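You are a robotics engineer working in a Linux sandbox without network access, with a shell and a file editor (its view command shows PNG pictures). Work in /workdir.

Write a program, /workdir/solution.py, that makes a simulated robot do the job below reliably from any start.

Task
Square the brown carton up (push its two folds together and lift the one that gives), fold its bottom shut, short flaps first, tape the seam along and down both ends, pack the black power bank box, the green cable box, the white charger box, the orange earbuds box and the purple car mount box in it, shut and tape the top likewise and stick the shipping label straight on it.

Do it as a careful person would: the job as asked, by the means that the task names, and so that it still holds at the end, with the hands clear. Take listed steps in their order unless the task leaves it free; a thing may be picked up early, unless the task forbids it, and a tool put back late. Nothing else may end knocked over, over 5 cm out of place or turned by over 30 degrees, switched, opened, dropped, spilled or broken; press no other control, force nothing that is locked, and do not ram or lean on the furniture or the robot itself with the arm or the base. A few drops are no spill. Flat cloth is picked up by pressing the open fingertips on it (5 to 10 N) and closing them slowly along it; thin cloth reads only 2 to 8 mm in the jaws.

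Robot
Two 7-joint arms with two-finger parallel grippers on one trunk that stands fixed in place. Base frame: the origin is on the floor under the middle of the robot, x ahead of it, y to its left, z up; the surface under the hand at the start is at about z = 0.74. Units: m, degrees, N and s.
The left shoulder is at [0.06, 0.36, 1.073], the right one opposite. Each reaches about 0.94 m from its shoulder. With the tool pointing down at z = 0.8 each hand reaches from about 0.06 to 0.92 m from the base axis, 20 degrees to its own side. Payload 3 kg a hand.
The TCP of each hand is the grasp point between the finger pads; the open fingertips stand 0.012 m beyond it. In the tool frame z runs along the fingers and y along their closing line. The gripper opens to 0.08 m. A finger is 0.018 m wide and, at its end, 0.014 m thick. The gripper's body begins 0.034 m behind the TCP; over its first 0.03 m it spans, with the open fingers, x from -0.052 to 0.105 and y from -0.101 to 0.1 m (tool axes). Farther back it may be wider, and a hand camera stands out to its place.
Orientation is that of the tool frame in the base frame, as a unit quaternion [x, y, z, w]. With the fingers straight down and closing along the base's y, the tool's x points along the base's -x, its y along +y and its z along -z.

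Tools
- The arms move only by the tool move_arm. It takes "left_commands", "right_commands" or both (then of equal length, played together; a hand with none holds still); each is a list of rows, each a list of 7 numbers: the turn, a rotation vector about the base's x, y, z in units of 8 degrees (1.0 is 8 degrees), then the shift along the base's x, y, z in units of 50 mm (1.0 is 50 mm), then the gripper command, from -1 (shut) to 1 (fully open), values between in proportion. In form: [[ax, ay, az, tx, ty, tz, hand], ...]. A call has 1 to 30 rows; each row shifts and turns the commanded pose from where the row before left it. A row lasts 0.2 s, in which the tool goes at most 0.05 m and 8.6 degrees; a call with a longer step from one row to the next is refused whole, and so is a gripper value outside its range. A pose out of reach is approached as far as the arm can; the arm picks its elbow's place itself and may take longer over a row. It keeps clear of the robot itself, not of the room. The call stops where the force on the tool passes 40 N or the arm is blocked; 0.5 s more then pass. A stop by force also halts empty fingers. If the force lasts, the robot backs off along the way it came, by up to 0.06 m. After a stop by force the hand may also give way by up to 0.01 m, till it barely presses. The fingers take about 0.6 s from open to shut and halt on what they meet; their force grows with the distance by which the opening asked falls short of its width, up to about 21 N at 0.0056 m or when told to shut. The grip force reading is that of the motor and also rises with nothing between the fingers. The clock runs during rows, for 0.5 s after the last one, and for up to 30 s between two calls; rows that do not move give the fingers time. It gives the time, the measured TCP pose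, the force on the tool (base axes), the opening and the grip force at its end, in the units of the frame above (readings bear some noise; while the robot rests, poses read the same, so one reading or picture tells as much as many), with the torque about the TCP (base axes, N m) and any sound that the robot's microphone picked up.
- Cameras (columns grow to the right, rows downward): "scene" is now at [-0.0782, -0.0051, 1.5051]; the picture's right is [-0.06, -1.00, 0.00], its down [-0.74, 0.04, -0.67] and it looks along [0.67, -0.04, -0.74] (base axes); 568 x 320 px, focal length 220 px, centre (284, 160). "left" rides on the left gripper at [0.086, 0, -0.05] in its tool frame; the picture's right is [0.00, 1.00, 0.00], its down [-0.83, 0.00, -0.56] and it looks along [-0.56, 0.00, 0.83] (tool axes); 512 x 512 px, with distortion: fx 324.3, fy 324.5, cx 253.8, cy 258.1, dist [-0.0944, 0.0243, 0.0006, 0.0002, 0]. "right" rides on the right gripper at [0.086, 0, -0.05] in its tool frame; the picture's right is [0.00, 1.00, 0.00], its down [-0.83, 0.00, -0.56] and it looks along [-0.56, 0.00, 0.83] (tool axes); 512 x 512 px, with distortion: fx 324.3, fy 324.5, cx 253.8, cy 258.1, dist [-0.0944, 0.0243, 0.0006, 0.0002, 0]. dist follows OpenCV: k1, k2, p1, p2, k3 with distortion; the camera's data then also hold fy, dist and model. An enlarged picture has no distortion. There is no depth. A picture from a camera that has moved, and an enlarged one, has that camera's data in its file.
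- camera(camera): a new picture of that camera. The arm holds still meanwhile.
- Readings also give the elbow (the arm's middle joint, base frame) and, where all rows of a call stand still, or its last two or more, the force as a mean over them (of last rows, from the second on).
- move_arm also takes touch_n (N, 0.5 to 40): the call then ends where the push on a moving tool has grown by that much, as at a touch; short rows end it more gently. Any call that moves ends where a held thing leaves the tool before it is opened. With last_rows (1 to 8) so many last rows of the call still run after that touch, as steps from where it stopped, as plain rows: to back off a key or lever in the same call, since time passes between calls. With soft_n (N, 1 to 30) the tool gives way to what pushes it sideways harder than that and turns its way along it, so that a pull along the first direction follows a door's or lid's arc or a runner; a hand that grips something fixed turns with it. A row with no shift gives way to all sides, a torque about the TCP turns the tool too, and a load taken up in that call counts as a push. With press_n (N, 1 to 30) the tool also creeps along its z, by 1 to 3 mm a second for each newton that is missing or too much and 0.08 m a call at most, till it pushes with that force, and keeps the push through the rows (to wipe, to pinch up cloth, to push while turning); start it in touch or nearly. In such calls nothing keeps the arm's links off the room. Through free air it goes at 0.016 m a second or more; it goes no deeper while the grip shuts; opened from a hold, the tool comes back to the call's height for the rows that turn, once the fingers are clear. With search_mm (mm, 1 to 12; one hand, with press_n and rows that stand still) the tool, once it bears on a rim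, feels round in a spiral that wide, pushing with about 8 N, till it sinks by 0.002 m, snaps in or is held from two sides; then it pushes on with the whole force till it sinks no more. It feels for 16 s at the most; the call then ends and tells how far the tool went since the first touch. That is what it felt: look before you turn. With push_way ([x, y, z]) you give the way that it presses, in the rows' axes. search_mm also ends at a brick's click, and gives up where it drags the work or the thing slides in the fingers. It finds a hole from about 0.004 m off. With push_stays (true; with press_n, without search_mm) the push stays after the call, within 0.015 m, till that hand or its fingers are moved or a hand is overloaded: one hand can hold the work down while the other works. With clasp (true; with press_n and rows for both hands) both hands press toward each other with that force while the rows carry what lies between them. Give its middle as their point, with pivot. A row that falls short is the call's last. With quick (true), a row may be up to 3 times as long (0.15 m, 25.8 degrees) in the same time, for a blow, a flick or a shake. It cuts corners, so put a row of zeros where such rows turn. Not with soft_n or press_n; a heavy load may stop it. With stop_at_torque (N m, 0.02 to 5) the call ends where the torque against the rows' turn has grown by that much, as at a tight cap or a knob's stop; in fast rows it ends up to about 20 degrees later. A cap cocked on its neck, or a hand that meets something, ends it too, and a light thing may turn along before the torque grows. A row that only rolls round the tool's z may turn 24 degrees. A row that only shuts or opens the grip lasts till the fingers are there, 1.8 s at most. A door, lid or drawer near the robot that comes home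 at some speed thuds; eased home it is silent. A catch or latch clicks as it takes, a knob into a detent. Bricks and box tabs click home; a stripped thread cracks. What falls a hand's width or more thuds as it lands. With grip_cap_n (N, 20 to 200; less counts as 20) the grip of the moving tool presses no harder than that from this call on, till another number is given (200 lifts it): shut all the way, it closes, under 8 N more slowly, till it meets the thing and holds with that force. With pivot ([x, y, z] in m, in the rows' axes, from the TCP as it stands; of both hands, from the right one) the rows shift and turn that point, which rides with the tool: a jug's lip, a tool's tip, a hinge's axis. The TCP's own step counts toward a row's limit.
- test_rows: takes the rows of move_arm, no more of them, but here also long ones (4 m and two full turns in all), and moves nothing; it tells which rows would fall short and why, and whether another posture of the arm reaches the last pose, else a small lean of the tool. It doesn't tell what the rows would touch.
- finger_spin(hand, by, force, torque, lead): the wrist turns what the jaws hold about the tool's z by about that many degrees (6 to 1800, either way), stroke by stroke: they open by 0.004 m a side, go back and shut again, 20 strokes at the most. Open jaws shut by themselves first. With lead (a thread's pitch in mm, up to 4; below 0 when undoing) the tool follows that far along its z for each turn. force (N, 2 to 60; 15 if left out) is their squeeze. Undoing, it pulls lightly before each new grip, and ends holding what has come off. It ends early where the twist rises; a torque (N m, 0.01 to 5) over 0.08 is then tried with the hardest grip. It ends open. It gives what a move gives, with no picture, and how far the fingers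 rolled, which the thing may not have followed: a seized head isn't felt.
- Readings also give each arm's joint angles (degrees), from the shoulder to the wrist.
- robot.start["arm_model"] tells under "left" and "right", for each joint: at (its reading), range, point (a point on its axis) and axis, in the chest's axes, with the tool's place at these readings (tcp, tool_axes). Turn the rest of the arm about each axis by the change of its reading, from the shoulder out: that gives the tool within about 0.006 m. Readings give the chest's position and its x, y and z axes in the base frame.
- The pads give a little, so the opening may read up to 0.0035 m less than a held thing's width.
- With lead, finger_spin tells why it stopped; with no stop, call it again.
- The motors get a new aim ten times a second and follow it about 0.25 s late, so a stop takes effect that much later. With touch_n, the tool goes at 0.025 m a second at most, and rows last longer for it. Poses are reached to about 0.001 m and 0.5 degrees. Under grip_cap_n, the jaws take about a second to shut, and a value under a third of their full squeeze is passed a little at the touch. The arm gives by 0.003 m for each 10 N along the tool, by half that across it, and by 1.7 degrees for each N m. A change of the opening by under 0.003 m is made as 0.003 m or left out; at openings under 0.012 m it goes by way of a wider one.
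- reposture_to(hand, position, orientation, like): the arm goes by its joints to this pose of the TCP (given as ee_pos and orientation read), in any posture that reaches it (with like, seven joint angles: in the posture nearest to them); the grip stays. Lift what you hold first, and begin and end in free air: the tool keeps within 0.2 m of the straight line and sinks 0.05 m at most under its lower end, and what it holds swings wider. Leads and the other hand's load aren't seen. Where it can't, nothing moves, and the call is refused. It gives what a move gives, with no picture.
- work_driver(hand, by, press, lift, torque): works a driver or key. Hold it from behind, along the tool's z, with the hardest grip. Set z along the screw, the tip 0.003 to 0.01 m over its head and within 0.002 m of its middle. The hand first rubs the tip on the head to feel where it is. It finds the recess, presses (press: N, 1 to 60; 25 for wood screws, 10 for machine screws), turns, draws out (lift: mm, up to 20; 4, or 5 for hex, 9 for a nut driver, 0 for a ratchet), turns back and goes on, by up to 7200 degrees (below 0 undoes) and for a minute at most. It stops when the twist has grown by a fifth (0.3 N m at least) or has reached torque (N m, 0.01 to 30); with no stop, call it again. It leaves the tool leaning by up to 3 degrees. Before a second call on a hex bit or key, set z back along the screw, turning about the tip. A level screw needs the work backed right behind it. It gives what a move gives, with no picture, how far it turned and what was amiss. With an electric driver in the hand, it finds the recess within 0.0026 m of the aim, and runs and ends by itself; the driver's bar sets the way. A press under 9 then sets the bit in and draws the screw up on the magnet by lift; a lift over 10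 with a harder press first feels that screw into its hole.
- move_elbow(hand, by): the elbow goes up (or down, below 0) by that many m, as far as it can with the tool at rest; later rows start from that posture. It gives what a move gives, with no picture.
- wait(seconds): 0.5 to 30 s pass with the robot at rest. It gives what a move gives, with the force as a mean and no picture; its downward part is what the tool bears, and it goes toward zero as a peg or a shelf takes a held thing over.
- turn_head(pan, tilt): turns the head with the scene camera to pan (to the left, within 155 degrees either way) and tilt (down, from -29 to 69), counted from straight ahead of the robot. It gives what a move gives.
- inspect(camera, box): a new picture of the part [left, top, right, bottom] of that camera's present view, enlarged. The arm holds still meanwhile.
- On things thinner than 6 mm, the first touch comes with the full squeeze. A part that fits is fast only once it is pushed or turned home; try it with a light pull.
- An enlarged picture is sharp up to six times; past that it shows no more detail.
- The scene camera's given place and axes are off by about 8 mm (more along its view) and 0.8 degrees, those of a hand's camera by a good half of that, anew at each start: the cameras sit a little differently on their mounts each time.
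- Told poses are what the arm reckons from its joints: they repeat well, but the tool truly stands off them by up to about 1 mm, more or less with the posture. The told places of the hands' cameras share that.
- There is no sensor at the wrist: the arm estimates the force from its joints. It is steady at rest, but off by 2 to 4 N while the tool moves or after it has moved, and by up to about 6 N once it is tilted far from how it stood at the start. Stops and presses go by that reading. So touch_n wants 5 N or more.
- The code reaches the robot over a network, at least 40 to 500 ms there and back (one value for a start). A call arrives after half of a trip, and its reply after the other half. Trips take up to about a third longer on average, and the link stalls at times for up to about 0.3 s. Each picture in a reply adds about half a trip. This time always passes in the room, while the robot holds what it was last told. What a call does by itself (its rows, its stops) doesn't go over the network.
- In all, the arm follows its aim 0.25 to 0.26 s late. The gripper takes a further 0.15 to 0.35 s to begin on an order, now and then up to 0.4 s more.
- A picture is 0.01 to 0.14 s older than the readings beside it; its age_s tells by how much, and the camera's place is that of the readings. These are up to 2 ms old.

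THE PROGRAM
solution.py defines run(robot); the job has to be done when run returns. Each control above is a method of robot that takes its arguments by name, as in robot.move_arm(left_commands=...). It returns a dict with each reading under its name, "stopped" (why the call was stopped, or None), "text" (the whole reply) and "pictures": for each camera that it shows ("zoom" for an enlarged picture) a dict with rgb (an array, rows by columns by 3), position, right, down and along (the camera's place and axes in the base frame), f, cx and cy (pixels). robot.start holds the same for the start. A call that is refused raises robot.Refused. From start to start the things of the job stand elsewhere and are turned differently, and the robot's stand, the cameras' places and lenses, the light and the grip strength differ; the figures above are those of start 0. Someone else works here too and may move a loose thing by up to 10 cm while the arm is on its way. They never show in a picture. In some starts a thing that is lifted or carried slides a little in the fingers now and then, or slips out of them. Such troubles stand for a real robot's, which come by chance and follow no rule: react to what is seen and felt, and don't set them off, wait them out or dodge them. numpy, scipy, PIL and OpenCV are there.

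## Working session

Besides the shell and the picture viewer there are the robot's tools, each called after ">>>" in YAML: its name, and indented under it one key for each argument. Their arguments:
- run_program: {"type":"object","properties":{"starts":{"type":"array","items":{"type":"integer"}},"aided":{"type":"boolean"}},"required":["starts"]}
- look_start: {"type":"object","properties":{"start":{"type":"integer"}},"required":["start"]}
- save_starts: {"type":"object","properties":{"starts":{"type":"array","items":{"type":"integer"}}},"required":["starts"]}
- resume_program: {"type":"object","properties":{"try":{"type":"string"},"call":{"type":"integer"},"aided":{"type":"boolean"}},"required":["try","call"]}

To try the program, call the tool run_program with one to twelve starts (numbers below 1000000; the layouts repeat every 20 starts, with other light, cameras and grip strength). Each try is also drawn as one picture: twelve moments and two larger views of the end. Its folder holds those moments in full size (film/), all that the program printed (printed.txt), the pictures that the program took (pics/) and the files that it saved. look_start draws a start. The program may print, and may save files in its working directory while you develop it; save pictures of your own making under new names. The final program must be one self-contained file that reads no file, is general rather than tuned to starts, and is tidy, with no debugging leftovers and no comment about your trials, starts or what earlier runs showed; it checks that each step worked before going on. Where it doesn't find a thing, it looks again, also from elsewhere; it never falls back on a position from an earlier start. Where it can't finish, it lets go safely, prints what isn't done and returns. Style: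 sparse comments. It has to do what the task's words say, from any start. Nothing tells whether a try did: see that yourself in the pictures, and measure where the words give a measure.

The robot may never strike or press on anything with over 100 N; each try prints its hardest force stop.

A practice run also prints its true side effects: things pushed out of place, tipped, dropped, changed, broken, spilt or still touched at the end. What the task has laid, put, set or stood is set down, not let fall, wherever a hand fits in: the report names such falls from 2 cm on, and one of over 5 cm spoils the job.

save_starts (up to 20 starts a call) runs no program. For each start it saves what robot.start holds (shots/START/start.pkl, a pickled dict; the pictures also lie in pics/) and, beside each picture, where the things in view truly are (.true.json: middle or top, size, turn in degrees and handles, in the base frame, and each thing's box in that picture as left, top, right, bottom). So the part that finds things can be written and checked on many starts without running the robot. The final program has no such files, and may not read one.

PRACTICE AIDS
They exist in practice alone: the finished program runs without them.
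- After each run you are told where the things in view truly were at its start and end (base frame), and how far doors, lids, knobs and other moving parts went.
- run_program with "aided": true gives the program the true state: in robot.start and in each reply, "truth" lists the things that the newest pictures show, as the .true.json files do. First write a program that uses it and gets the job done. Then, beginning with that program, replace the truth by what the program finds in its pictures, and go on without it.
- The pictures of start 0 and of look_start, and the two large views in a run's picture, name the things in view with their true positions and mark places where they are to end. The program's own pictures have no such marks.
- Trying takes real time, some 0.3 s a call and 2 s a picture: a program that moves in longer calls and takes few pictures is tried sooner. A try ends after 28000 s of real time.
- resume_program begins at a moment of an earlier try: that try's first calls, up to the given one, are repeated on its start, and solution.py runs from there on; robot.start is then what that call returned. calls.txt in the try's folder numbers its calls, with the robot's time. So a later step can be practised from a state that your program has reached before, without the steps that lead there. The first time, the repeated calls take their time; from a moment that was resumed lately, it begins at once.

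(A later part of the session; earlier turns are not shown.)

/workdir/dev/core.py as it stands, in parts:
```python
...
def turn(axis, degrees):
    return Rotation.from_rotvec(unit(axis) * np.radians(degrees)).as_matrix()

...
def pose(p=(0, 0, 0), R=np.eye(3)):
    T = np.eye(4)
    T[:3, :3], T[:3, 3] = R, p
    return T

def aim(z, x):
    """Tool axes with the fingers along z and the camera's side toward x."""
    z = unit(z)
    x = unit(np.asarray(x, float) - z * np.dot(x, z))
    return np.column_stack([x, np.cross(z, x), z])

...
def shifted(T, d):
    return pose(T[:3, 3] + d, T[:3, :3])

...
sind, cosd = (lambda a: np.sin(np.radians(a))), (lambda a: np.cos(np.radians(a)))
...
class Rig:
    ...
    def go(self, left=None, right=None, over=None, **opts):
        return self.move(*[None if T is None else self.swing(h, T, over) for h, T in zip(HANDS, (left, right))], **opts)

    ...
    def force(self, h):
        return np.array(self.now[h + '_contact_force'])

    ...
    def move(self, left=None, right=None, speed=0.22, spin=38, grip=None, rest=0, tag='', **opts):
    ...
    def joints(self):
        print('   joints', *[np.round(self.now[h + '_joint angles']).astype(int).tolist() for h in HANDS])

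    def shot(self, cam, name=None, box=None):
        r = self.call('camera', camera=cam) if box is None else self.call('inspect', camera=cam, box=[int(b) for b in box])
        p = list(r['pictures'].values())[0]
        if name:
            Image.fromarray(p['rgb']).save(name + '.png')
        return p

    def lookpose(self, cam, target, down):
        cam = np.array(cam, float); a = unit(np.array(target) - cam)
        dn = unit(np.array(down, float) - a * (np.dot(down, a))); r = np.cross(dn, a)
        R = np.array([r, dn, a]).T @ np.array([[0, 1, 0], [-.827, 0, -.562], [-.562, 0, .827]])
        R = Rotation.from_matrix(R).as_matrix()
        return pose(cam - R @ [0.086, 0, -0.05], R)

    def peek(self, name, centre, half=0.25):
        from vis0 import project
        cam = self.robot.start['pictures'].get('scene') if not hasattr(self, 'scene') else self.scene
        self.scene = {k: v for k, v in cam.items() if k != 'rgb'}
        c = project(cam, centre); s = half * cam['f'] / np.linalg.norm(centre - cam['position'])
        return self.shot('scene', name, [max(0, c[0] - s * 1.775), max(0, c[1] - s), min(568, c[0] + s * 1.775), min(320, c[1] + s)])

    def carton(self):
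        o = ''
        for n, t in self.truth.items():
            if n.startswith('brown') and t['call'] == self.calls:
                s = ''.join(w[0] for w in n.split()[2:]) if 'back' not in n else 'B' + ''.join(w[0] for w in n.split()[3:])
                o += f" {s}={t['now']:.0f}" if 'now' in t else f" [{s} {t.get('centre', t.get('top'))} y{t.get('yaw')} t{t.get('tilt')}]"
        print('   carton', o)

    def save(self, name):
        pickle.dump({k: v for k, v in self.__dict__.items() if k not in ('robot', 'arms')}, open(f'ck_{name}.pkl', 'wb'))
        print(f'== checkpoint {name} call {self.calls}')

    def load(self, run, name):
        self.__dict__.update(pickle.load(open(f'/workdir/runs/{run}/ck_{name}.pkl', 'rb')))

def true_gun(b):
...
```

View /workdir/tmp/m.png

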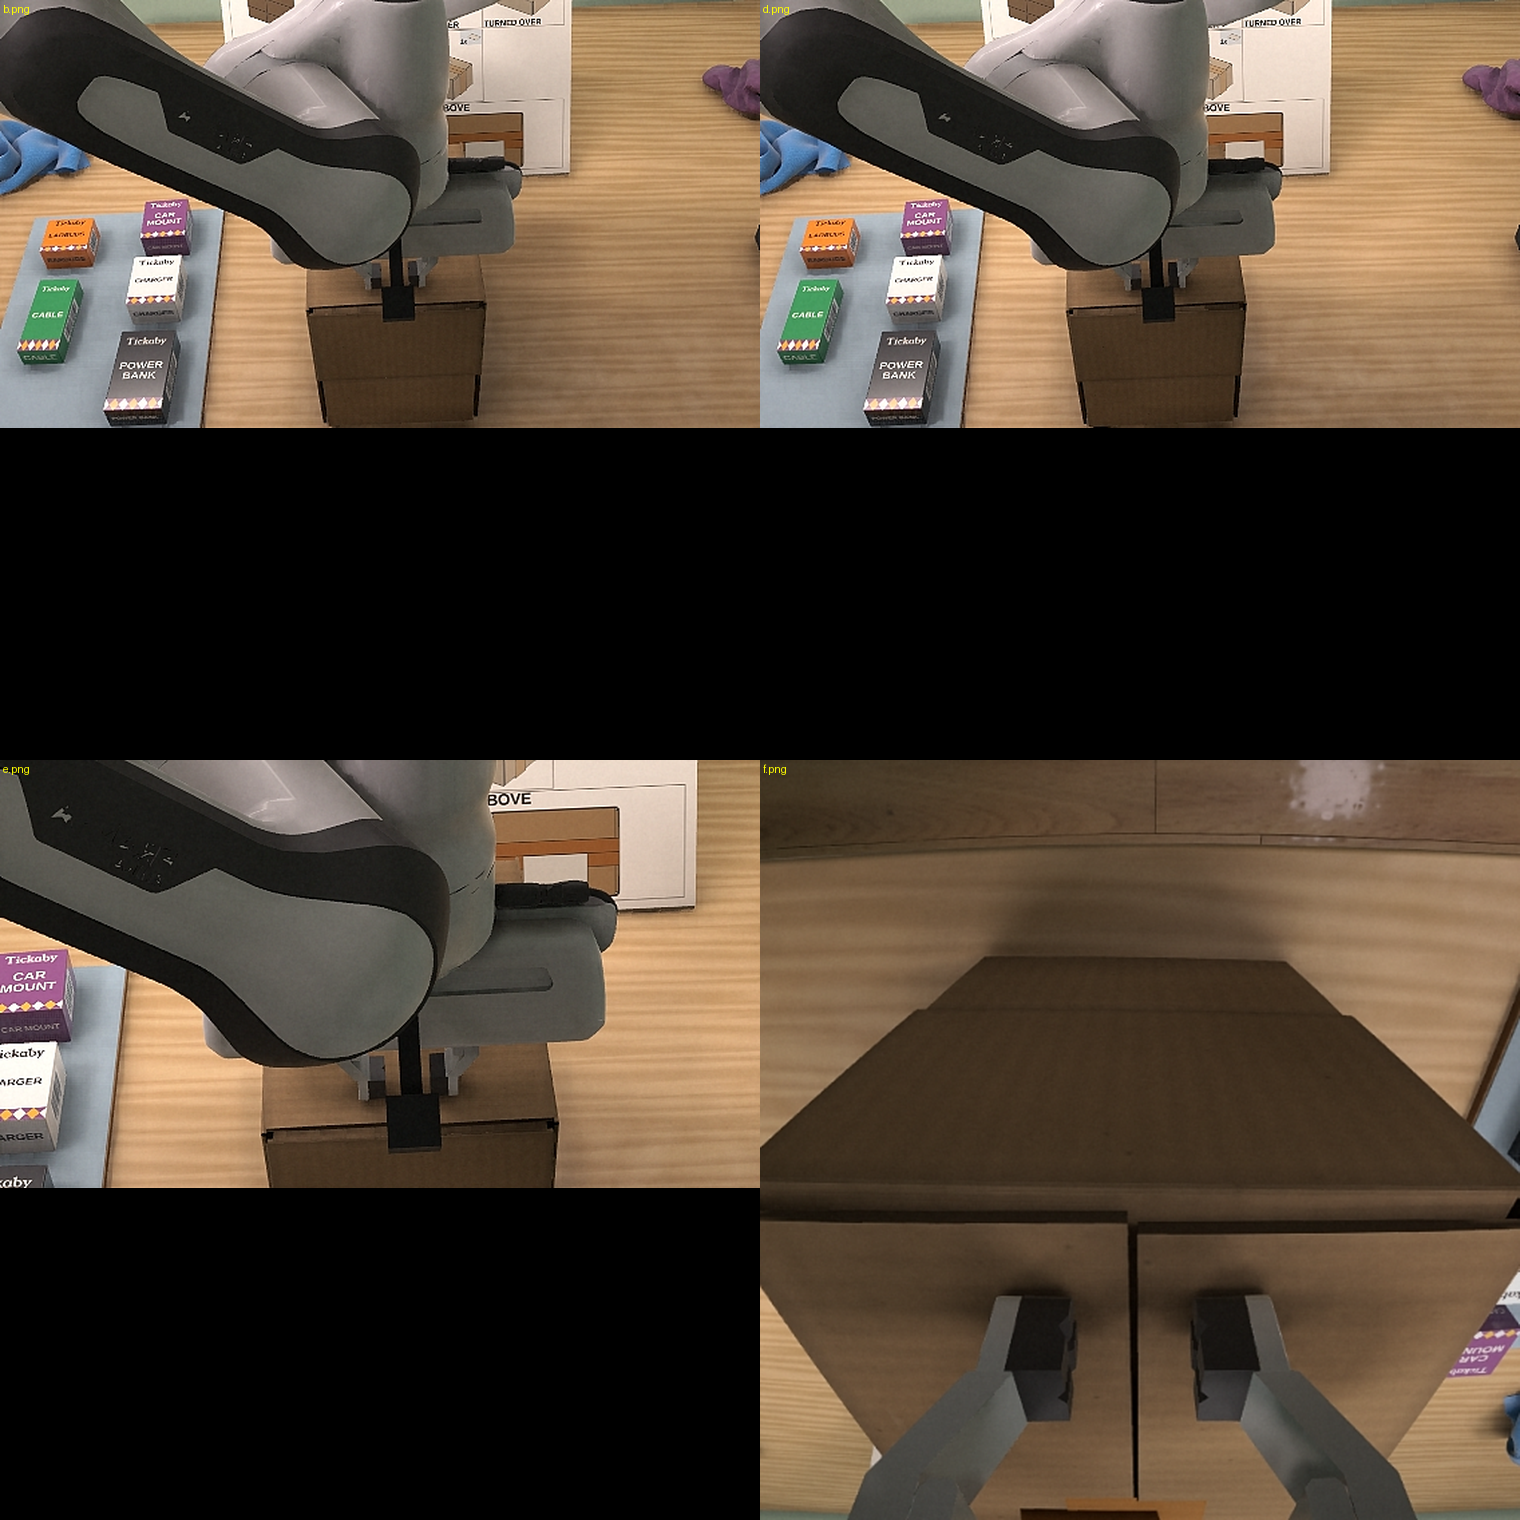

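```bash
cd /workdir; cat > dev/mont.py <<'E'
import sys
from PIL import Image, ImageDraw
out,cols,w=sys.argv[1],int(sys.argv[2]),int(sys.argv[3])
ims=[]
for f in sys.argv[4:]:
    rot=f.endswith(':r'); f=f[:-2] if rot else f
    try: im=Image.open(f).convert('RGB')
    except Exception: continue
    if rot: im=im.rotate(180)
    s=min(w/im.width,0.75*w/im.height); im=im.resize((int(im.width*s),int(im.height*s)),Image.LANCZOS)
    ImageDraw.Draw(im).text((2,2),f.split('/')[-1],fill=(255,255,0)); ims.append(im)
rows=[ims[i:i+cols] for i in range(0,len(ims),cols)]
W=Image.new('RGB',(max(sum(i.width for i in r) for r in rows),sum(max(i.height for i in r) for r in rows)))
y=0
for r in rows:
    x=0
    for im in r: W.paste(im,(x,y)); x+=im.width
    y+=max(i.height for i in r)
W.save(out)
E
cat > solution.py <<'E'
import sys; sys.path.insert(0,'/workdir/dev')
from core import *
def run(robot):
    b=Rig(robot); b.load('034_start0','top'); b.strict=False
    c=np.array([0.54,0,0.92])
    def see(n,c=c,h=0.2): b.peek(n,c,h); b.carton()
    K=pose([0.543,-0.011,0.917])
    g=pose([-0.04,-0.0167,0.007],turn(Y,-21.5)@aim(-Z,-X))
    def gun(x,z,n):
        R=np.column_stack([-Z,X,-Y])@turn(Z,-n)
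        return K@pose([x,0,z],R)@pose([-0.1415,0.0505,0])@g
    def press(z,t=25): return K@pose([0.0,0.06,z+0.009*sind(t)],aim(-Z*cosd(t)-Y*sind(t),Y))@pose([0,0,-0.012])
    l=b.cmd['left']
    b.move(shifted(l,[0,0,0.03]),speed=0.05,rest=3); see('a')
    b.move(shifted(l,[0,0.17,0.06]))
    b.go(press(0.05),grip=dict(left=0.06)); b.shot('left','b'); b.joints()
    b.move(press(-0.004),speed=0.05,rest=3); see('c')
    b.save('side')
    b.move(None,[gun(0.03-0.14*t,0.011,10-60*t) for t in np.linspace(0.1,1,10)],speed=0.04,spin=20,rest=2); see('d'); true_gun(b)
    W=[gun(-0.112-0.0115*sind(a),-0.001+0.012*cosd(a),-50) for a in (30,60,90)]
    b.move(None,W+[gun(-0.1235,-0.03,-50)],speed=0.03,rest=2); see('e'); true_gun(b)
    b.move(None,gun(-0.1235,-0.055,-50),speed=0.03,rest=2); see('f'); true_gun(b); b.joints()
    b.save('down')
    for n in (-42,-35,-28):
        b.move(None,gun(-0.1235,-0.055,n),spin=10,rest=3,tag=str(n)); see(f'g{-n}'); true_gun(b)
    b.move(None,gun(-0.16,-0.055,-35),speed=0.03,rest=2); see('h',np.array([0.43,0,0.89]),0.1)
E
```

```text
(no output)
```

>>> resume_program:
  try: "034_start0"
  call: 78
  aided: true

```text
start 0: the program ran to its end; ended at 174 s after 22 calls; force stops 1, the hardest at 45 N; side effects: order carton front bottom is still touched; tape gun is still touched; picture: runs/035_start0/film.png
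truly, at the start (base frame, m): brown carton middle [0.542, 0.046, 0.742], turned -91.0 degrees; black power bank box middle [0.491, 0.25, 0.762], turned -92.0 degrees; brown carton inside top [0.497, 0.046, 0.818], turned -91.0 degrees; green cable box middle [0.576, 0.361, 0.76], turned -92.0 degrees; white charger box middle [0.609, 0.251, 0.765], turned -90.0 degrees; orange earbuds box middle [0.691, 0.361, 0.763], turned -90.0 degrees; purple car mount box middle [0.706, 0.251, 0.765], turned -88.0 degrees; shipping label middle [0.578, -0.502, 0.815], turned -92.0 degrees; picking mat middle [0.591, 0.306, 0.744], turned -90.0 degrees; brown carton back wall middle [0.538, -0.104, 0.751], turned to 178.0 degrees (shut 90.0, open 0.0); brown carton back bottom flap middle [0.45, -0.103, 0.751], turned to 0.0 degrees (shut 90.0, open 0.0); brown carton back top flap middle [0.627, -0.106, 0.751], turned to 0.0 degrees (shut 90.0, open 0.0); brown carton left bottom flap middle [0.457, 0.082, 0.748], turned to 0.0 degrees (shut 90.0, open 0.0); brown carton front bottom flap middle [0.453, 0.047, 0.742], turned to 0.0 degrees (shut 90.0, open 0.0); brown carton left wall middle [0.542, 0.081, 0.748], turned to 2.0 degrees (shut 90.0, open 0.0); brown carton front top flap middle [0.63, 0.044, 0.742], turned to 0.0 degrees (shut 90.0, open 0.0)
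truly, at the end (base frame, m): brown carton middle [0.571, 0.086, 0.866], turned -168.0 degrees; black power bank box middle [0.491, 0.25, 0.762], turned -92.0 degrees; brown carton inside top [0.587, 0.011, 0.911], turned -168.0 degrees; green cable box middle [0.576, 0.361, 0.76], turned -92.0 degrees; white charger box middle [0.609, 0.251, 0.765], turned -90.0 degrees; orange earbuds box middle [0.691, 0.361, 0.763], turned -90.0 degrees; purple car mount box middle [0.706, 0.251, 0.765], turned -88.0 degrees; shipping label middle [0.578, -0.502, 0.815], turned -92.0 degrees; brown carton front bottom flap middle [0.579, 0.048, 0.917], turned to 90.4 degrees (shut 90.0, open 0.0); red tape gun middle [0.337, -0.013, 1.016], turned -7.0 degrees; brown carton right bottom flap middle [0.513, -0.005, 0.912], turned to 91.3 degrees (shut 90.0, open 0.0); brown carton back bottom flap middle [0.592, -0.028, 0.917], turned to 90.2 degrees (shut 90.0, open 0.0); brown carton right wall middle [0.476, -0.013, 0.866], turned to 88.9 degrees (shut 90.0, open 0.0); brown carton back wall middle [0.6, -0.065, 0.866], turned to 91.1 degrees (shut 90.0, open 0.0); brown carton front top flap middle [0.571, 0.085, 0.778], turned to 1.2 degrees (shut 90.0, open 0.0); brown carton right top flap middle [0.476, -0.013, 0.782], turned to 0.0 degrees (shut 90.0, open 0.0)
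truly, parts that move: brown carton back wall turns from 90 (shut) to 0 (open) degrees: 178 at the start, 90.7 to 178 on the way, 91.1 at the end; brown carton back bottom flap turns from 90 (shut) to 0 (open) degrees: 0 at the start, 0 to 90.4 on the way, 90.2 at the end; brown carton back top flap turns from 90 (shut) to 0 (open) degrees: 0 at the start, 0 to 0 on the way, -0 at the end; brown carton left bottom flap turns from 90 (shut) to 0 (open) degrees: 0 at the start, 0 to 93.2 on the way, 93 at the end; brown carton front bottom flap turns from 90 (shut) to 0 (open) degrees: 0 at the start, 0 to 90.5 on the way, 90.4 at the end; brown carton left wall turns from 90 (shut) to 0 (open) degrees: 2 at the start, 2 to 89.3 on the way, 88.9 at the end; brown carton front top flap turns from 90 (shut) to 0 (open) degrees: 0 at the start, 0 to 2 on the way, 1.2 at the end; brown carton right bottom flap turns from 90 (shut) to 0 (open) degrees: 89.4 at the start, 89.3 to 92.1 on the way, 91.3 at the end
180.0 t90] [i [0.542, -0.009, 0.911] y180.0 tNone] Bbf=90 lbf=93 fbf=90 lw=89 ftf=0 rw=89 rbf=90
== checkpoint side call 85
#87 t157  | r [0.316, -0.018, 1.071] e[0, -1, 0] 1d F[-0.2, 0.2, 1.9] g22.0/21 {'heard': 'rip, rip, rip'}
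   carton  [ [0.542, 0.068, 0.866] y180.0 t90] [i [0.542, -0.009, 0.911] y180.0 tNone] Bbf=90 lbf=93 fbf=90 lw=89 ftf=1 rw=89 rbf=90
   grasp in gun [-0.0405 -0.0168  0.0071] droop 21.8 twist 1.2 roller [ 0.438 -0.01   0.932] 90 True
#89 t161  | r [0.297, -0.018, 1.036] e[-5, 0, 6] 2d F[-17.8, -2.3, 19.5] g25.0/20 
   carton  [ [0.55, 0.072, 0.866] y-177.0 t90] [i [0.554, -0.004, 0.911] y-177.0 tNone] Bw=91 Bbf=90 lbf=93 fbf=90 lw=89 rw=89 rbf=90
   grasp in gun [-0.0325 -0.0172  0.0072] droop 20.8 twist 10.9 roller [ 0.436 -0.008  0.926] 90 True
#91 t163  | r [0.298, -0.018, 1.012] e[-4, 0, 7] 4d F[-20.6, -3.9, 24.3] g27.8/21 
   carton  [ [0.558, 0.078, 0.866] y-172.0 t90] [i [0.569, 0.002, 0.911] y-172.0 tNone] Bw=91 Bbf=90 lbf=93 fbf=90 lw=89 rw=89 rbf=90
   grasp in gun [-0.0317 -0.0165  0.0067] droop 19.6 twist 18.0 roller [ 0.452 -0.011  0.926] 91 True
   joints [-18, 17, 47, 130, 22, 28, -82] [-1, -45, 59, 173, 151, 64, -6]
== checkpoint down call 92
#93 t166 -42 | r [0.318, -0.019, 1.028] e[-5, -1, 9] 4d F[-22.8, -4.8, 28.4] g28.5/21 
   carton  [ [0.565, 0.082, 0.866] y-170.0 t90] [i [0.578, 0.007, 0.911] y-170.0 tNone] Bw=91 Bbf=90 lbf=93 fbf=90 ftf=2 rw=89 rbf=92
   grasp in gun [-0.0323 -0.0169  0.0071] droop 20.9 twist 19.7 roller [ 0.463 -0.007  0.927] 91 True
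#95 t167 -35 | r [0.327, -0.018, 1.03] e[-16, 0, 0] 8d F[0.9, 1.9, -4.3] g23.5/21 {'stopped': 'stopped in row 3 (right hand): the force on the tool passed its limit at 45 N (the reading'}
   carton  [ [0.571, 0.086, 0.866] y-168.0 t90] [i [0.587, 0.011, 0.911] y-168.0 tNone] Bw=91 Bbf=90 lbf=93 fbf=90 ftf=1 rw=89 rbf=92
   grasp in gun [-0.029 -0.016  0.007] droop 17.8 twist -5.3 roller [ 0.405 -0.02   0.875] 88 True
#97 t170 -28 | r [0.363, -0.019, 1.041] e[-1, -1, 3] 0d F[-1.0, 0.9, -3.5] g22.5/21 
   carton  [ [0.571, 0.086, 0.866] y-168.0 t90] [i [0.587, 0.011, 0.911] y-168.0 tNone] Bw=91 Bbf=90 lbf=93 fbf=90 ftf=1 rw=89 rbf=92
   grasp in gun [-0.0321 -0.0173  0.0071] droop 17.0 twist -1.3 roller [ 0.412 -0.024  0.871] 87 True
#99 t174  | r [0.305, -0.018, 1.034] e[-1, 0, 3] 0d F[0.2, -0.5, -3.9] g22.5/21 {'heard': 'snap'}
   carton  [ [0.571, 0.086, 0.866] y-168.0 t90] [i [0.587, 0.011, 0.911] y-168.0 tNone] Bw=91 Bbf=90 lbf=93 fbf=90 ftf=1 rw=89 rbf=91
```

```bash
cd /workdir; head -9 runs/035_start0/printed.txt | cut -c1-200; R=runs/035_start0; python3 dev/mont.py tmp/m.png 3 500 $R/a.png $R/b.png $R/d.png $R/f.png $R/g28.png $R/h.png
```

```text
#79 t136  | l [0.458, -0.009, 0.959] e[0, 2, 1] 0d F[1.0, -2.4, 2.4] g24.0/0 
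   carton  [ [0.542, 0.068, 0.866] y180.0 t90] [i [0.542, -0.009, 0.911] y180.0 tNone] Bw=91 Bbf=90 lbf=93 fbf=90 rw=89 rbf=90 rtf=0
#81 t138  | l [0.458, 0.162, 0.989] e[0, 3, 1] 0d F[2.5, -1.0, 2.4] g24.0/0 
#82 t143  | l [0.542, 0.058, 0.982] e[-1, 3, 1] 0d F[1.4, -2.2, 3.6] g60.0/0 
   joints [-18, 9, 47, 129, 27, 36, -83] [-19, 21, 42, 107, 67, 58, 77]
#84 t146  | l [0.543, 0.057, 0.933] e[0, 3, 5] 0d F[-0.3, -0.7, 15.9] g60.0/0 
   carton  [ [0.542, 0.068, 0.866] y180.0 t90] [i [0.542, -0.009, 0.911] y180.0 tNone] Bbf=90 lbf=93 fbf=90 lw=89 ftf=0 rw=89 rbf=90
== checkpoint side call 85
#87 t157  | r [0.316, -0.018, 1.071] e[0, -1, 0] 1d F[-0.2, 0.2, 1.9] g22.0/21 {'heard': 'rip, rip, rip'}
```

View /workdir/tmp/m.png

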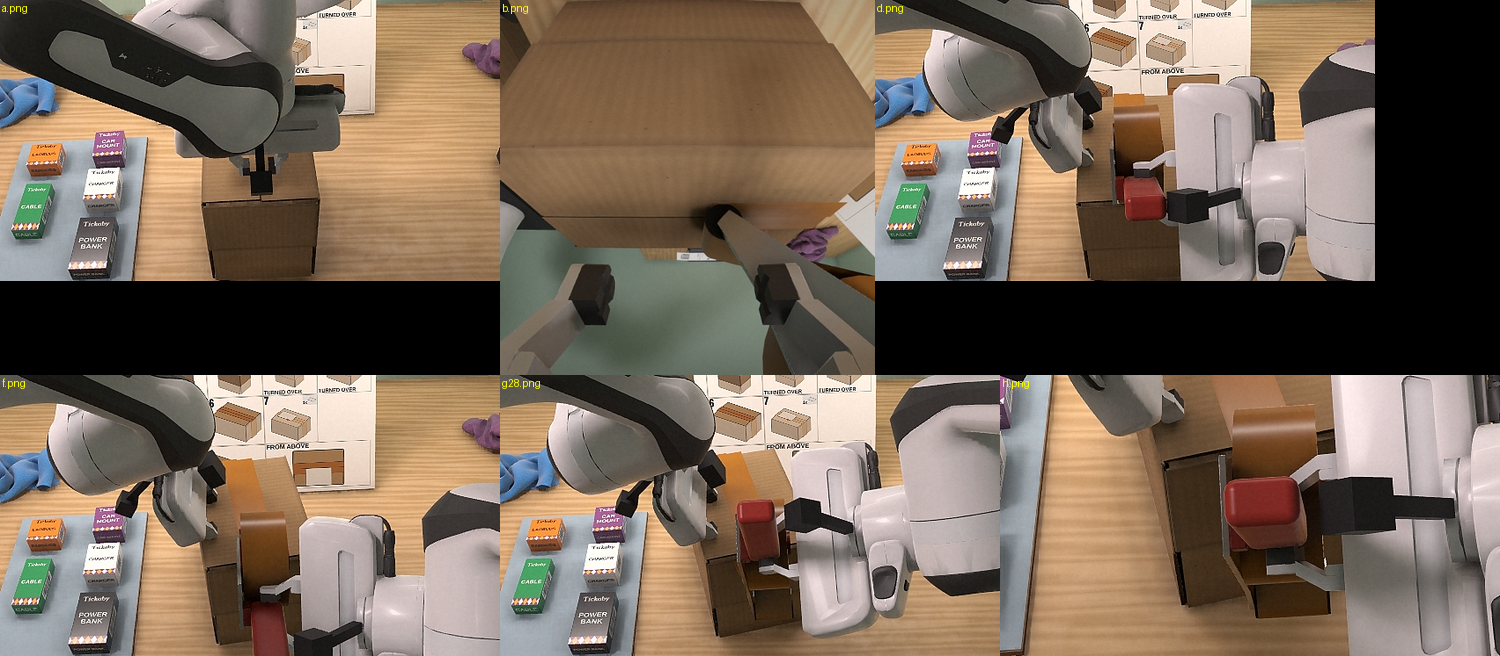

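```bash
cd /workdir
cat > solution.py <<'E'
import sys; sys.path.insert(0,'/workdir/dev')
from core import *
def run(robot):
    b=Rig(robot); b.load('035_start0','side'); b.strict=False
    c=np.array([0.54,0,0.92])
    def see(n,c=c,h=0.2): b.peek(n,c,h); true_gun(b)
    K=pose([0.542,-0.009,0.917])
    g=pose([-0.04,-0.0167,0.007],turn(Y,-21.5)@aim(-Z,-X))
    def gun(x,z,n):
        R=np.column_stack([-Z,X,-Y])@turn(Z,-n)
        return K@pose([x,0,z],R)@pose([-0.1415,0.0505,0])@g
    b.move(None,[gun(0.03-0.14*t,0.010,10-58*t) for t in np.linspace(0.1,1,10)]+[gun(-0.13,0.01,-48)],speed=0.04,spin=20,rest=2); see('a')
    b.move(None,[gun(-0.134,0.002,-48),gun(-0.13,-0.008,-48),gun(-0.122,-0.016,-48)],speed=0.03,rest=2); see('b')
    b.move(None,gun(-0.121,-0.06,-48),speed=0.03,rest=2); see('c'); b.joints(); b.carton()
    b.save('down')
    for n in (-42,-36,-30,-24):
        b.move(None,gun(-0.121,-0.06,n),spin=10,rest=3,tag=str(n)); see(f'g{-n}')
        if b.now.get('heard'): break
    b.move(None,gun(-0.14,-0.06,n),speed=0.03,rest=2)
    b.move(None,gun(-0.16,-0.06,n),speed=0.03,rest=2)
    b.move(None,gun(-0.16,0.06,n),speed=0.1,rest=2)
    b.move(shifted(b.cmd['left'],[0,0.1,0.1]),shifted(b.cmd['right'],[0.1,-0.25,0])); b.peek('h',np.array([0.5,0,0.89]),0.1); b.carton()
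    b.save('cut')
    b.go(b.lookpose([0.76,0.14,0.99],[0.65,-0.01,0.88],-Z)); b.shot('left','i')
E
```

```text
(no output)
```

>>> resume_program:
  try: "035_start0"
  call: 85
  aided: true

```text
start 0: the program crashed; ended at 174 s after 14 calls; force stops 0; side effects: tape gun is still touched; picture: runs/036_start0/film.png
truly, at the start (base frame, m): brown carton middle [0.542, 0.046, 0.742], turned -91.0 degrees; black power bank box middle [0.491, 0.25, 0.762], turned -92.0 degrees; brown carton inside top [0.497, 0.046, 0.818], turned -91.0 degrees; green cable box middle [0.576, 0.361, 0.76], turned -92.0 degrees; white charger box middle [0.609, 0.251, 0.765], turned -90.0 degrees; orange earbuds box middle [0.691, 0.361, 0.763], turned -90.0 degrees; purple car mount box middle [0.706, 0.251, 0.765], turned -88.0 degrees; shipping label middle [0.578, -0.502, 0.815], turned -92.0 degrees; picking mat middle [0.591, 0.306, 0.744], turned -90.0 degrees; brown carton back wall middle [0.538, -0.104, 0.751], turned to 178.0 degrees (shut 90.0, open 0.0); brown carton back bottom flap middle [0.45, -0.103, 0.751], turned to 0.0 degrees (shut 90.0, open 0.0); brown carton back top flap middle [0.627, -0.106, 0.751], turned to 0.0 degrees (shut 90.0, open 0.0); brown carton left bottom flap middle [0.457, 0.082, 0.748], turned to 0.0 degrees (shut 90.0, open 0.0); brown carton front bottom flap middle [0.453, 0.047, 0.742], turned to 0.0 degrees (shut 90.0, open 0.0); brown carton left wall middle [0.542, 0.081, 0.748], turned to 2.0 degrees (shut 90.0, open 0.0); brown carton front top flap middle [0.63, 0.044, 0.742], turned to 0.0 degrees (shut 90.0, open 0.0)
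truly, at the end (base frame, m): brown carton middle [0.542, 0.072, 0.866], turned 180.0 degrees; black power bank box middle [0.491, 0.25, 0.762], turned -92.0 degrees; brown carton inside top [0.542, -0.005, 0.911], turned 180.0 degrees; green cable box middle [0.576, 0.361, 0.76], turned -92.0 degrees; white charger box middle [0.609, 0.251, 0.765], turned -90.0 degrees; orange earbuds box middle [0.691, 0.361, 0.763], turned -90.0 degrees; purple car mount box middle [0.706, 0.251, 0.765], turned -88.0 degrees; shipping label middle [0.578, -0.502, 0.815], turned -92.0 degrees; red tape gun middle [0.424, -0.259, 1.114], turned -1.0 degrees; brown carton front bottom flap middle [0.542, 0.034, 0.917], turned to 90.3 degrees (shut 90.0, open 0.0); brown carton left bottom flap middle [0.615, -0.005, 0.911], turned to 92.9 degrees (shut 90.0, open 0.0); brown carton right bottom flap middle [0.467, -0.006, 0.913], turned to 90.0 degrees (shut 90.0, open 0.0); brown carton back bottom flap middle [0.54, -0.044, 0.917], turned to 90.2 degrees (shut 90.0, open 0.0); brown carton left wall middle [0.653, -0.005, 0.866], turned to 88.9 degrees (shut 90.0, open 0.0); brown carton right wall middle [0.429, -0.005, 0.866], turned to 88.9 degrees (shut 90.0, open 0.0); brown carton back wall middle [0.539, -0.082, 0.866], turned to 91.1 degrees (shut 90.0, open 0.0)
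truly, parts that move: brown carton back wall turns from 90 (shut) to 0 (open) degrees: 178 at the start, 91.1 to 178 on the way, 91.1 at the end; brown carton back bottom flap turns from 90 (shut) to 0 (open) degrees: 0 at the start, 0 to 90.4 on the way, 90.2 at the end; brown carton back top flap turns from 90 (shut) to 0 (open) degrees: 0 at the start, 0 to 0 on the way, 0 at the end; brown carton left bottom flap turns from 90 (shut) to 0 (open) degrees: 0 at the start, 0 to 93 on the way, 92.9 at the end; brown carton front bottom flap turns from 90 (shut) to 0 (open) degrees: 0 at the start, 0 to 90.3 on the way, 90.3 at the end; brown carton left wall turns from 90 (shut) to 0 (open) degrees: 2 at the start, 2 to 88.9 on the way, 88.9 at the end; brown carton front top flap turns from 90 (shut) to 0 (open) degrees: 0 at the start, 0 to 0.9 on the way, 0.9 at the end; brown carton right bottom flap turns from 90 (shut) to 0 (open) degrees: 90.5 at the start, 90 to 90.5 on the way, 90 at the end
#87 t158  | r [0.3, -0.017, 1.073] e[0, -1, -1] 0d F[0.1, 0.1, -4.2] g22.0/21 {'heard': 'rip, rip, rip'}
   grasp in gun [-0.0402 -0.0167  0.007 ] droop 20.8 twist 0.2 roller [ 0.412 -0.011  0.926] 90 True
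#89 t160  | r [0.308, -0.016, 1.046] e[0, 0, -1] 1d F[-2.8, 0.1, -4.3] g22.2/21 
   grasp in gun [-0.0397 -0.0168  0.0072] droop 21.4 twist -0.6 roller [ 0.416 -0.009  0.897] 90 True
#91 t163  | r [0.308, -0.016, 1.003] e[0, 0, 0] 1d F[-1.4, 0.0, -2.8] g22.5/22 
   grasp in gun [-0.0398 -0.017   0.007 ] droop 21.3 twist -1.3 roller [ 0.416 -0.009  0.854] 90 True
   joints [-17, 16, 47, 130, 22, 28, -82] [-4, -41, 59, 171, 146, 64, -2]
   carton  [ [0.543, 0.068, 0.866] y180.0 t90] [i [0.542, -0.009, 0.911] y180.0 tNone] Bbf=90 lbf=93 fbf=90 lw=89 ftf=0 rw=89 rbf=90
== checkpoint down call 92
#93 t166 -42 | r [0.324, -0.017, 1.014] e[-1, -1, -1] 1d F[-5.4, 1.2, -1.1] g22.5/21 {'heard': 'snap'}
   grasp in gun [-0.0402 -0.0173  0.0071] droop 20.8 twist -1.2 roller [ 0.416 -0.012  0.853] 90 True
#95 t168  | r [0.306, -0.017, 1.013] e[0, -1, -1] 0d F[0.6, 1.1, -4.4] g22.5/21 
#96 t170  | r [0.286, -0.016, 1.014] e[0, 0, -1] 0d F[0.9, 0.5, -3.9] g22.5/20 
#97 t172  | r [0.285, -0.016, 1.133] e[-1, 0, -1] 0d F[1.1, -0.2, -4.0] g22.2/21 
#98 t174  | l [0.543, 0.158, 1.029] e[0, 4, 1] 0d F[0.8, -0.4, 2.9] g60.0/0 | r [0.385, -0.266, 1.133] e[0, 0, -2] 0d F[-1.1, 0.8, -3.5] g22.2/21 
   carton  [ [0.542, 0.072, 0.866] y180.0 t90] [i [0.542, -0.005, 0.911] y180.0 tNone] Bw=91 Bbf=90 lbf=93 fbf=90 lw=89 rw=89 rbf=90
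== checkpoint cut call 99
Traceback (most recent call last):
  File "solution.py", line 24, in run
    b.go(b.lookpose([0.76,0.14,0.99],[0.65,-0.01,0.88],-Z)); b.shot('left','i')
    ~~~~^^^^^^^^^^^^^^^^^^^^^^^^^^^^^^^^^^^^^^^^^^^^^^^^^^^
  File "/workdir/dev/core.py", line 115, in go
    return self.move(*[None if T is None else self.swing(h, T, over) for h, T in zip(HANDS, (left, right))], **opts)
                                              ~~~~~~~~~~^^^^^^^^^^^^
  File "/workdir/dev/core.py", line 108, in swing
    raise Stuck(f'a pose is out of the {h} arm\'s reach')
core.Stuck: a pose is out of the left arm's reach
```

```bash
cd /workdir
R=runs/036_start0; python3 dev/mont.py tmp/m.png 2 700 $R/c.png $R/h.png
```

```text
(no output)
```

View /workdir/tmp/m.png

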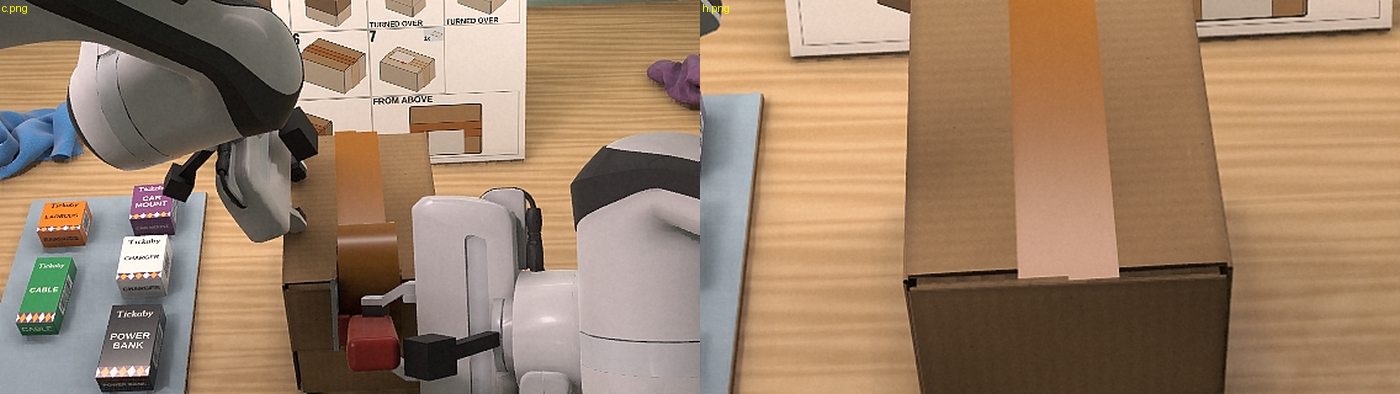

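```bash
cd /workdir; cat > solution.py <<'E'
import sys; sys.path.insert(0,'/workdir/dev')
from core import *
def run(robot):
    b=Rig(robot); b.load('036_start0','cut'); b.strict=False
    b.go(pose([0.68,0.04,0.96],aim(-Z,X+0.3*Y)),over=1.0); b.shot('left','i')
    b.shot('scene','j',[300,40,400,130])
E
```

```text
(no output)
```

>>> resume_program:
  try: "036_start0"
  call: 99
  aided: true

```text
start 0: the program ran to its end; ended at 179 s after 3 calls; force stops 0; side effects: tape gun is still touched; picture: runs/037_start0/film.png
truly, at the start (base frame, m): brown carton middle [0.542, 0.046, 0.742], turned -91.0 degrees; black power bank box middle [0.491, 0.25, 0.762], turned -92.0 degrees; brown carton inside top [0.497, 0.046, 0.818], turned -91.0 degrees; green cable box middle [0.576, 0.361, 0.76], turned -92.0 degrees; white charger box middle [0.609, 0.251, 0.765], turned -90.0 degrees; orange earbuds box middle [0.691, 0.361, 0.763], turned -90.0 degrees; purple car mount box middle [0.706, 0.251, 0.765], turned -88.0 degrees; shipping label middle [0.578, -0.502, 0.815], turned -92.0 degrees; picking mat middle [0.591, 0.306, 0.744], turned -90.0 degrees; brown carton back wall middle [0.538, -0.104, 0.751], turned to 178.0 degrees (shut 90.0, open 0.0); brown carton back bottom flap middle [0.45, -0.103, 0.751], turned to 0.0 degrees (shut 90.0, open 0.0); brown carton back top flap middle [0.627, -0.106, 0.751], turned to 0.0 degrees (shut 90.0, open 0.0); brown carton left bottom flap middle [0.457, 0.082, 0.748], turned to 0.0 degrees (shut 90.0, open 0.0); brown carton front bottom flap middle [0.453, 0.047, 0.742], turned to 0.0 degrees (shut 90.0, open 0.0); brown carton left wall middle [0.542, 0.081, 0.748], turned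 to 2.0 degrees (shut 90.0, open 0.0); brown carton front top flap middle [0.63, 0.044, 0.742], turned to 0.0 degrees (shut 90.0, open 0.0)
truly, at the end (base frame, m): brown carton middle [0.542, 0.072, 0.866], turned 180.0 degrees; black power bank box middle [0.491, 0.25, 0.762], turned -92.0 degrees; brown carton inside top [0.542, -0.005, 0.911], turned 180.0 degrees; green cable box middle [0.576, 0.361, 0.76], turned -92.0 degrees; white charger box middle [0.609, 0.251, 0.765], turned -90.0 degrees; orange earbuds box middle [0.691, 0.361, 0.763], turned -90.0 degrees; purple car mount box middle [0.706, 0.251, 0.765], turned -88.0 degrees; shipping label middle [0.578, -0.502, 0.815], turned -92.0 degrees; red tape gun middle [0.425, -0.26, 1.114], turned -1.0 degrees; brown carton left bottom flap middle [0.615, -0.005, 0.911], turned to 92.9 degrees (shut 90.0, open 0.0); brown carton left wall middle [0.653, -0.005, 0.866], turned to 88.9 degrees (shut 90.0, open 0.0); brown carton front bottom flap middle [0.542, 0.034, 0.917], turned to 90.3 degrees (shut 90.0, open 0.0); brown carton back bottom flap middle [0.54, -0.044, 0.917], turned to 90.2 degrees (shut 90.0, open 0.0); brown carton left top flap middle [0.653, -0.005, 0.782], turned to 0.0 degrees (shut 90.0, open 0.0); brown carton back wall middle [0.539, -0.082, 0.866], turned to 91.1 degrees (shut 90.0, open 0.0); brown carton right bottom flap middle [0.467, -0.006, 0.913], turned to 90.0 degrees (shut 90.0, open 0.0)
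truly, parts that move: brown carton back wall turns from 90 (shut) to 0 (open) degrees: 178 at the start, 91.1 to 178 on the way, 91.1 at the end; brown carton back bottom flap turns from 90 (shut) to 0 (open) degrees: 0 at the start, 0 to 90.4 on the way, 90.2 at the end; brown carton back top flap turns from 90 (shut) to 0 (open) degrees: 0 at the start, 0 to 0 on the way, 0 at the end; brown carton left bottom flap turns from 90 (shut) to 0 (open) degrees: 0 at the start, 0 to 92.9 on the way, 92.9 at the end; brown carton front bottom flap turns from 90 (shut) to 0 (open) degrees: 0 at the start, 0 to 90.3 on the way, 90.3 at the end; brown carton left wall turns from 90 (shut) to 0 (open) degrees: 2 at the start, 2 to 88.9 on the way, 88.9 at the end; brown carton front top flap turns from 90 (shut) to 0 (open) degrees: 0 at the start, 0 to 0.9 on the way, 0.9 at the end; brown carton right bottom flap turns from 90 (shut) to 0 (open) degrees: 90.5 at the start, 90 to 90.5 on the way, 90 at the end
#100 t178  | l [0.68, 0.043, 0.96] e[0, 3, 0] 1d F[2.1, -1.9, 2.2] g60.0/0
```

View /workdir/runs/037_start0/i.png

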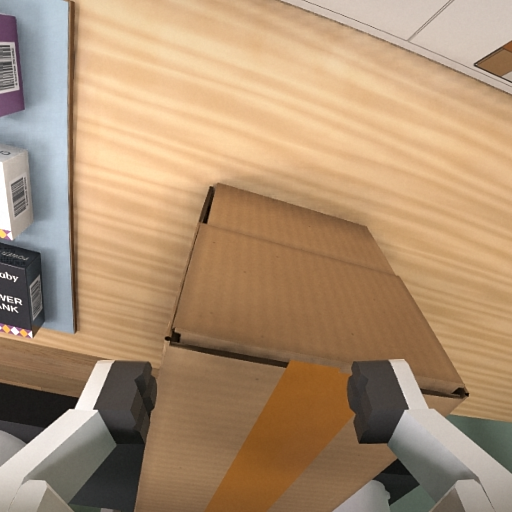

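```bash
cd /workdir
cat > solution.py <<'E'
import sys; sys.path.insert(0,'/workdir/dev')
from core import *
def run(robot):
    b=Rig(robot); b.load('034_start0','wall'); b.strict=False
    K=pose([0.543,-0.009,0.917])
    g=pose([-0.04,-0.0167,0.007],turn(Y,-21.5)@aim(-Z,-X))
    def gun(x,z,n):
        R=np.column_stack([-Z,X,-Y])@turn(Z,-n)
        return K@pose([x,0,z],R)@pose([-0.1415,0.0505,0])@g
    for n,x in ((10,0.116),(10,0.105),(25,0.116),(38,0.118),(50,0.119)):
        b.move(None,gun(0.14,-0.065,n),speed=0.08,rest=3,tag='free')
        b.move(None,gun(x,-0.065,n),speed=0.03,rest=3,tag=f'{n} {x}'); print(b.force('left'))
        b.move(None,gun(x,-0.02,n),speed=0.03,rest=2); h=b.now.get('heard'); b.shot('right'); true_gun(b)
        if h: break
        b.move(None,gun(0.14,-0.02,n),speed=0.08)
    b.joints()
E
```

```text
(no output)
```

>>> resume_program:
  try: "034_start0"
  call: 72
  aided: true

```text
start 0: the program crashed; ended at 149 s after 16 calls; force stops 0; side effects: order carton back bottom is still touched; order carton front bottom is still touched; tape gun is still touched; picture: runs/038_start0/film.png
truly, at the start (base frame, m): brown carton middle [0.542, 0.046, 0.742], turned -91.0 degrees; black power bank box middle [0.491, 0.25, 0.762], turned -92.0 degrees; brown carton inside top [0.497, 0.046, 0.818], turned -91.0 degrees; green cable box middle [0.576, 0.361, 0.76], turned -92.0 degrees; white charger box middle [0.609, 0.251, 0.765], turned -90.0 degrees; orange earbuds box middle [0.691, 0.361, 0.763], turned -90.0 degrees; purple car mount box middle [0.706, 0.251, 0.765], turned -88.0 degrees; shipping label middle [0.578, -0.502, 0.815], turned -92.0 degrees; picking mat middle [0.591, 0.306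, 0.744], turned -90.0 degrees; brown carton back wall middle [0.538, -0.104, 0.751], turned to 178.0 degrees (shut 90.0, open 0.0); brown carton back bottom flap middle [0.45, -0.103, 0.751], turned to 0.0 degrees (shut 90.0, open 0.0); brown carton back top flap middle [0.627, -0.106, 0.751], turned to 0.0 degrees (shut 90.0, open 0.0); brown carton left bottom flap middle [0.457, 0.082, 0.748], turned to 0.0 degrees (shut 90.0, open 0.0); brown carton front bottom flap middle [0.453, 0.047, 0.742], turned to 0.0 degrees (shut 90.0, open 0.0); brown carton left wall middle [0.542, 0.081, 0.748], turned to 2.0 degrees (shut 90.0, open 0.0); brown carton front top flap middle [0.63, 0.044, 0.742], turned to 0.0 degrees (shut 90.0, open 0.0)
truly, at the end (base frame, m): brown carton middle [0.542, 0.068, 0.866], turned -180.0 degrees; black power bank box middle [0.491, 0.25, 0.762], turned -92.0 degrees; brown carton inside top [0.542, -0.009, 0.911], turned -180.0 degrees; green cable box middle [0.576, 0.361, 0.76], turned -92.0 degrees; white charger box middle [0.609, 0.251, 0.765], turned -90.0 degrees; orange earbuds box middle [0.691, 0.361, 0.763], turned -90.0 degrees; purple car mount box middle [0.706, 0.251, 0.765], turned -88.0 degrees; brown carton right bottom flap middle [0.467, -0.009, 0.913], turned to 89.7 degrees (shut 90.0, open 0.0); red tape gun middle [0.802, -0.009, 0.954], turned -180.0 degrees; brown carton right wall middle [0.429, -0.009, 0.866], turned to 88.8 degrees (shut 90.0, open 0.0); brown carton back bottom flap middle [0.539, -0.047, 0.917], turned to 89.9 degrees (shut 90.0, open 0.0); brown carton front bottom flap middle [0.542, 0.03, 0.917], turned to 89.9 degrees (shut 90.0, open 0.0); brown carton back wall middle [0.539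, -0.085, 0.866], turned to 91.2 degrees (shut 90.0, open 0.0); brown carton right top flap middle [0.429, -0.009, 0.782], turned to 0.0 degrees (shut 90.0, open 0.0); brown carton left bottom flap middle [0.614, -0.008, 0.911], turned to 92.9 degrees (shut 90.0, open 0.0); brown carton back top flap middle [0.539, -0.085, 0.778], turned to 0.7 degrees (shut 90.0, open 0.0)
truly, parts that move: brown carton back wall turns from 90 (shut) to 0 (open) degrees: 178 at the start, 90.7 to 178 on the way, 91.2 at the end; brown carton back bottom flap turns from 90 (shut) to 0 (open) degrees: 0 at the start, 0 to 90 on the way, 89.9 at the end; brown carton back top flap turns from 90 (shut) to 0 (open) degrees: 0 at the start, 0 to 0.7 on the way, 0.7 at the end; brown carton left bottom flap turns from 90 (shut) to 0 (open) degrees: 0 at the start, 0 to 93 on the way, 92.9 at the end; brown carton front bottom flap turns from 90 (shut) to 0 (open) degrees: 0 at the start, 0 to 90 on the way, 89.9 at the end; brown carton left wall turns from 90 (shut) to 0 (open) degrees: 2 at the start, 2 to 89.3 on the way, 89.3 at the end; brown carton front top flap turns from 90 (shut) to 0 (open) degrees: 0 at the start, 0 to 0 on the way, 0 at the end; brown carton right bottom flap turns from 90 (shut) to 0 (open) degrees: 89.4 at the start, 89.3 to 89.7 on the way, 89.7 at the end
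#73 t125 free | r [0.749, -0.016, 1.024] e[1, 0, -1] 0d F[-0.5, 0.5, -3.7] g22.0/21 
#74 t127 10 0.116 | r [0.726, -0.017, 1.025] e[2, -1, 0] 1d F[4.2, 1.0, -3.4] g22.0/21 
[ 1.7 -0.5  7.6]
#75 t130  | r [0.726, -0.017, 1.069] e[2, -1, -1] 1d F[4.0, -0.4, -5.0] g22.0/21 
   grasp in gun [-0.0404 -0.0166  0.0074] droop 21.9 twist 1.6 roller [ 0.668 -0.007  0.893] 91 True
#77 t131  | r [0.749, -0.017, 1.069] e[1, -1, -1] 0d F[0.0, 0.4, -4.3] g22.0/21 
#78 t133 free | r [0.749, -0.016, 1.024] e[1, -1, -1] 0d F[-0.4, 0.5, -3.6] g22.0/21 
#79 t135 10 0.105 | r [0.715, -0.017, 1.024] e[2, -1, -1] 1d F[4.5, -0.3, -4.4] g23.0/21 
[ 0.7 -0.3  8.3]
#80 t138  | r [0.715, -0.017, 1.069] e[2, -1, 0] 1d F[3.7, 0.0, -4.8] g23.2/20 
   grasp in gun [-0.0412 -0.017   0.0072] droop 21.4 twist 4.5 roller [ 0.668 -0.01   0.89 ] 90 True
#82 t140  | r [0.749, -0.016, 1.068] e[1, 0, -2] 0d F[0.3, 0.3, -4.5] g22.0/21 
#83 t142 free | r [0.791, -0.016, 1.001] e[1, -1, -1] 1d F[-0.5, 0.6, -4.6] g22.0/21 
#84 t144 25 0.116 | r [0.769, -0.018, 1.002] e[3, -2, 0] 1d F[5.5, 0.8, -4.3] g22.0/22 
[ 1.3 -1.6  8. ]
#85 t146  | r [0.769, -0.018, 1.046] e[3, -2, -1] 1d F[2.2, 0.0, -4.3] g22.2/21 
   grasp in gun [-0.0421 -0.0166  0.0071] droop 20.8 twist 1.2 roller [ 0.666 -0.012  0.891] 90 True
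#87 t148  | r [0.792, -0.016, 1.046] e[1, 0, -1] 0d F[-1.3, 0.3, -4.3] g22.0/21 
#88 t149 free | r [0.811, -0.016, 0.998] e[-10, 0, 24] 5d F[0.6, 1.8, -3.6] g22.0/22 {'right hand out of reach, approached as far as the arm can': 'row 4 (row 4: joint 7 at its end (1 is at the shoulder); short by 0.012 m and 2.0 degrees)'}
   joints [-17, 21, 61, 127, -26, 45, 61] [5, 78, 28, 25, 45, 83, 117]
Traceback (most recent call last):
  File "solution.py", line 11, in run
    b.move(None,gun(0.14,-0.065,n),speed=0.08,rest=3,tag='free')
    ~~~~~~^^^^^^^^^^^^^^^^^^^^^^^^^^^^^^^^^^^^^^^^^^^^^^^^^^^^^^
  File "/workdir/dev/core.py", line 173, in move
    raise Stuck(r[short[0]])
core.Stuck: row 4 (row 4: joint 7 at its end (1 is at the shoulder); short by 0.012 m and 2.0 degrees)
```

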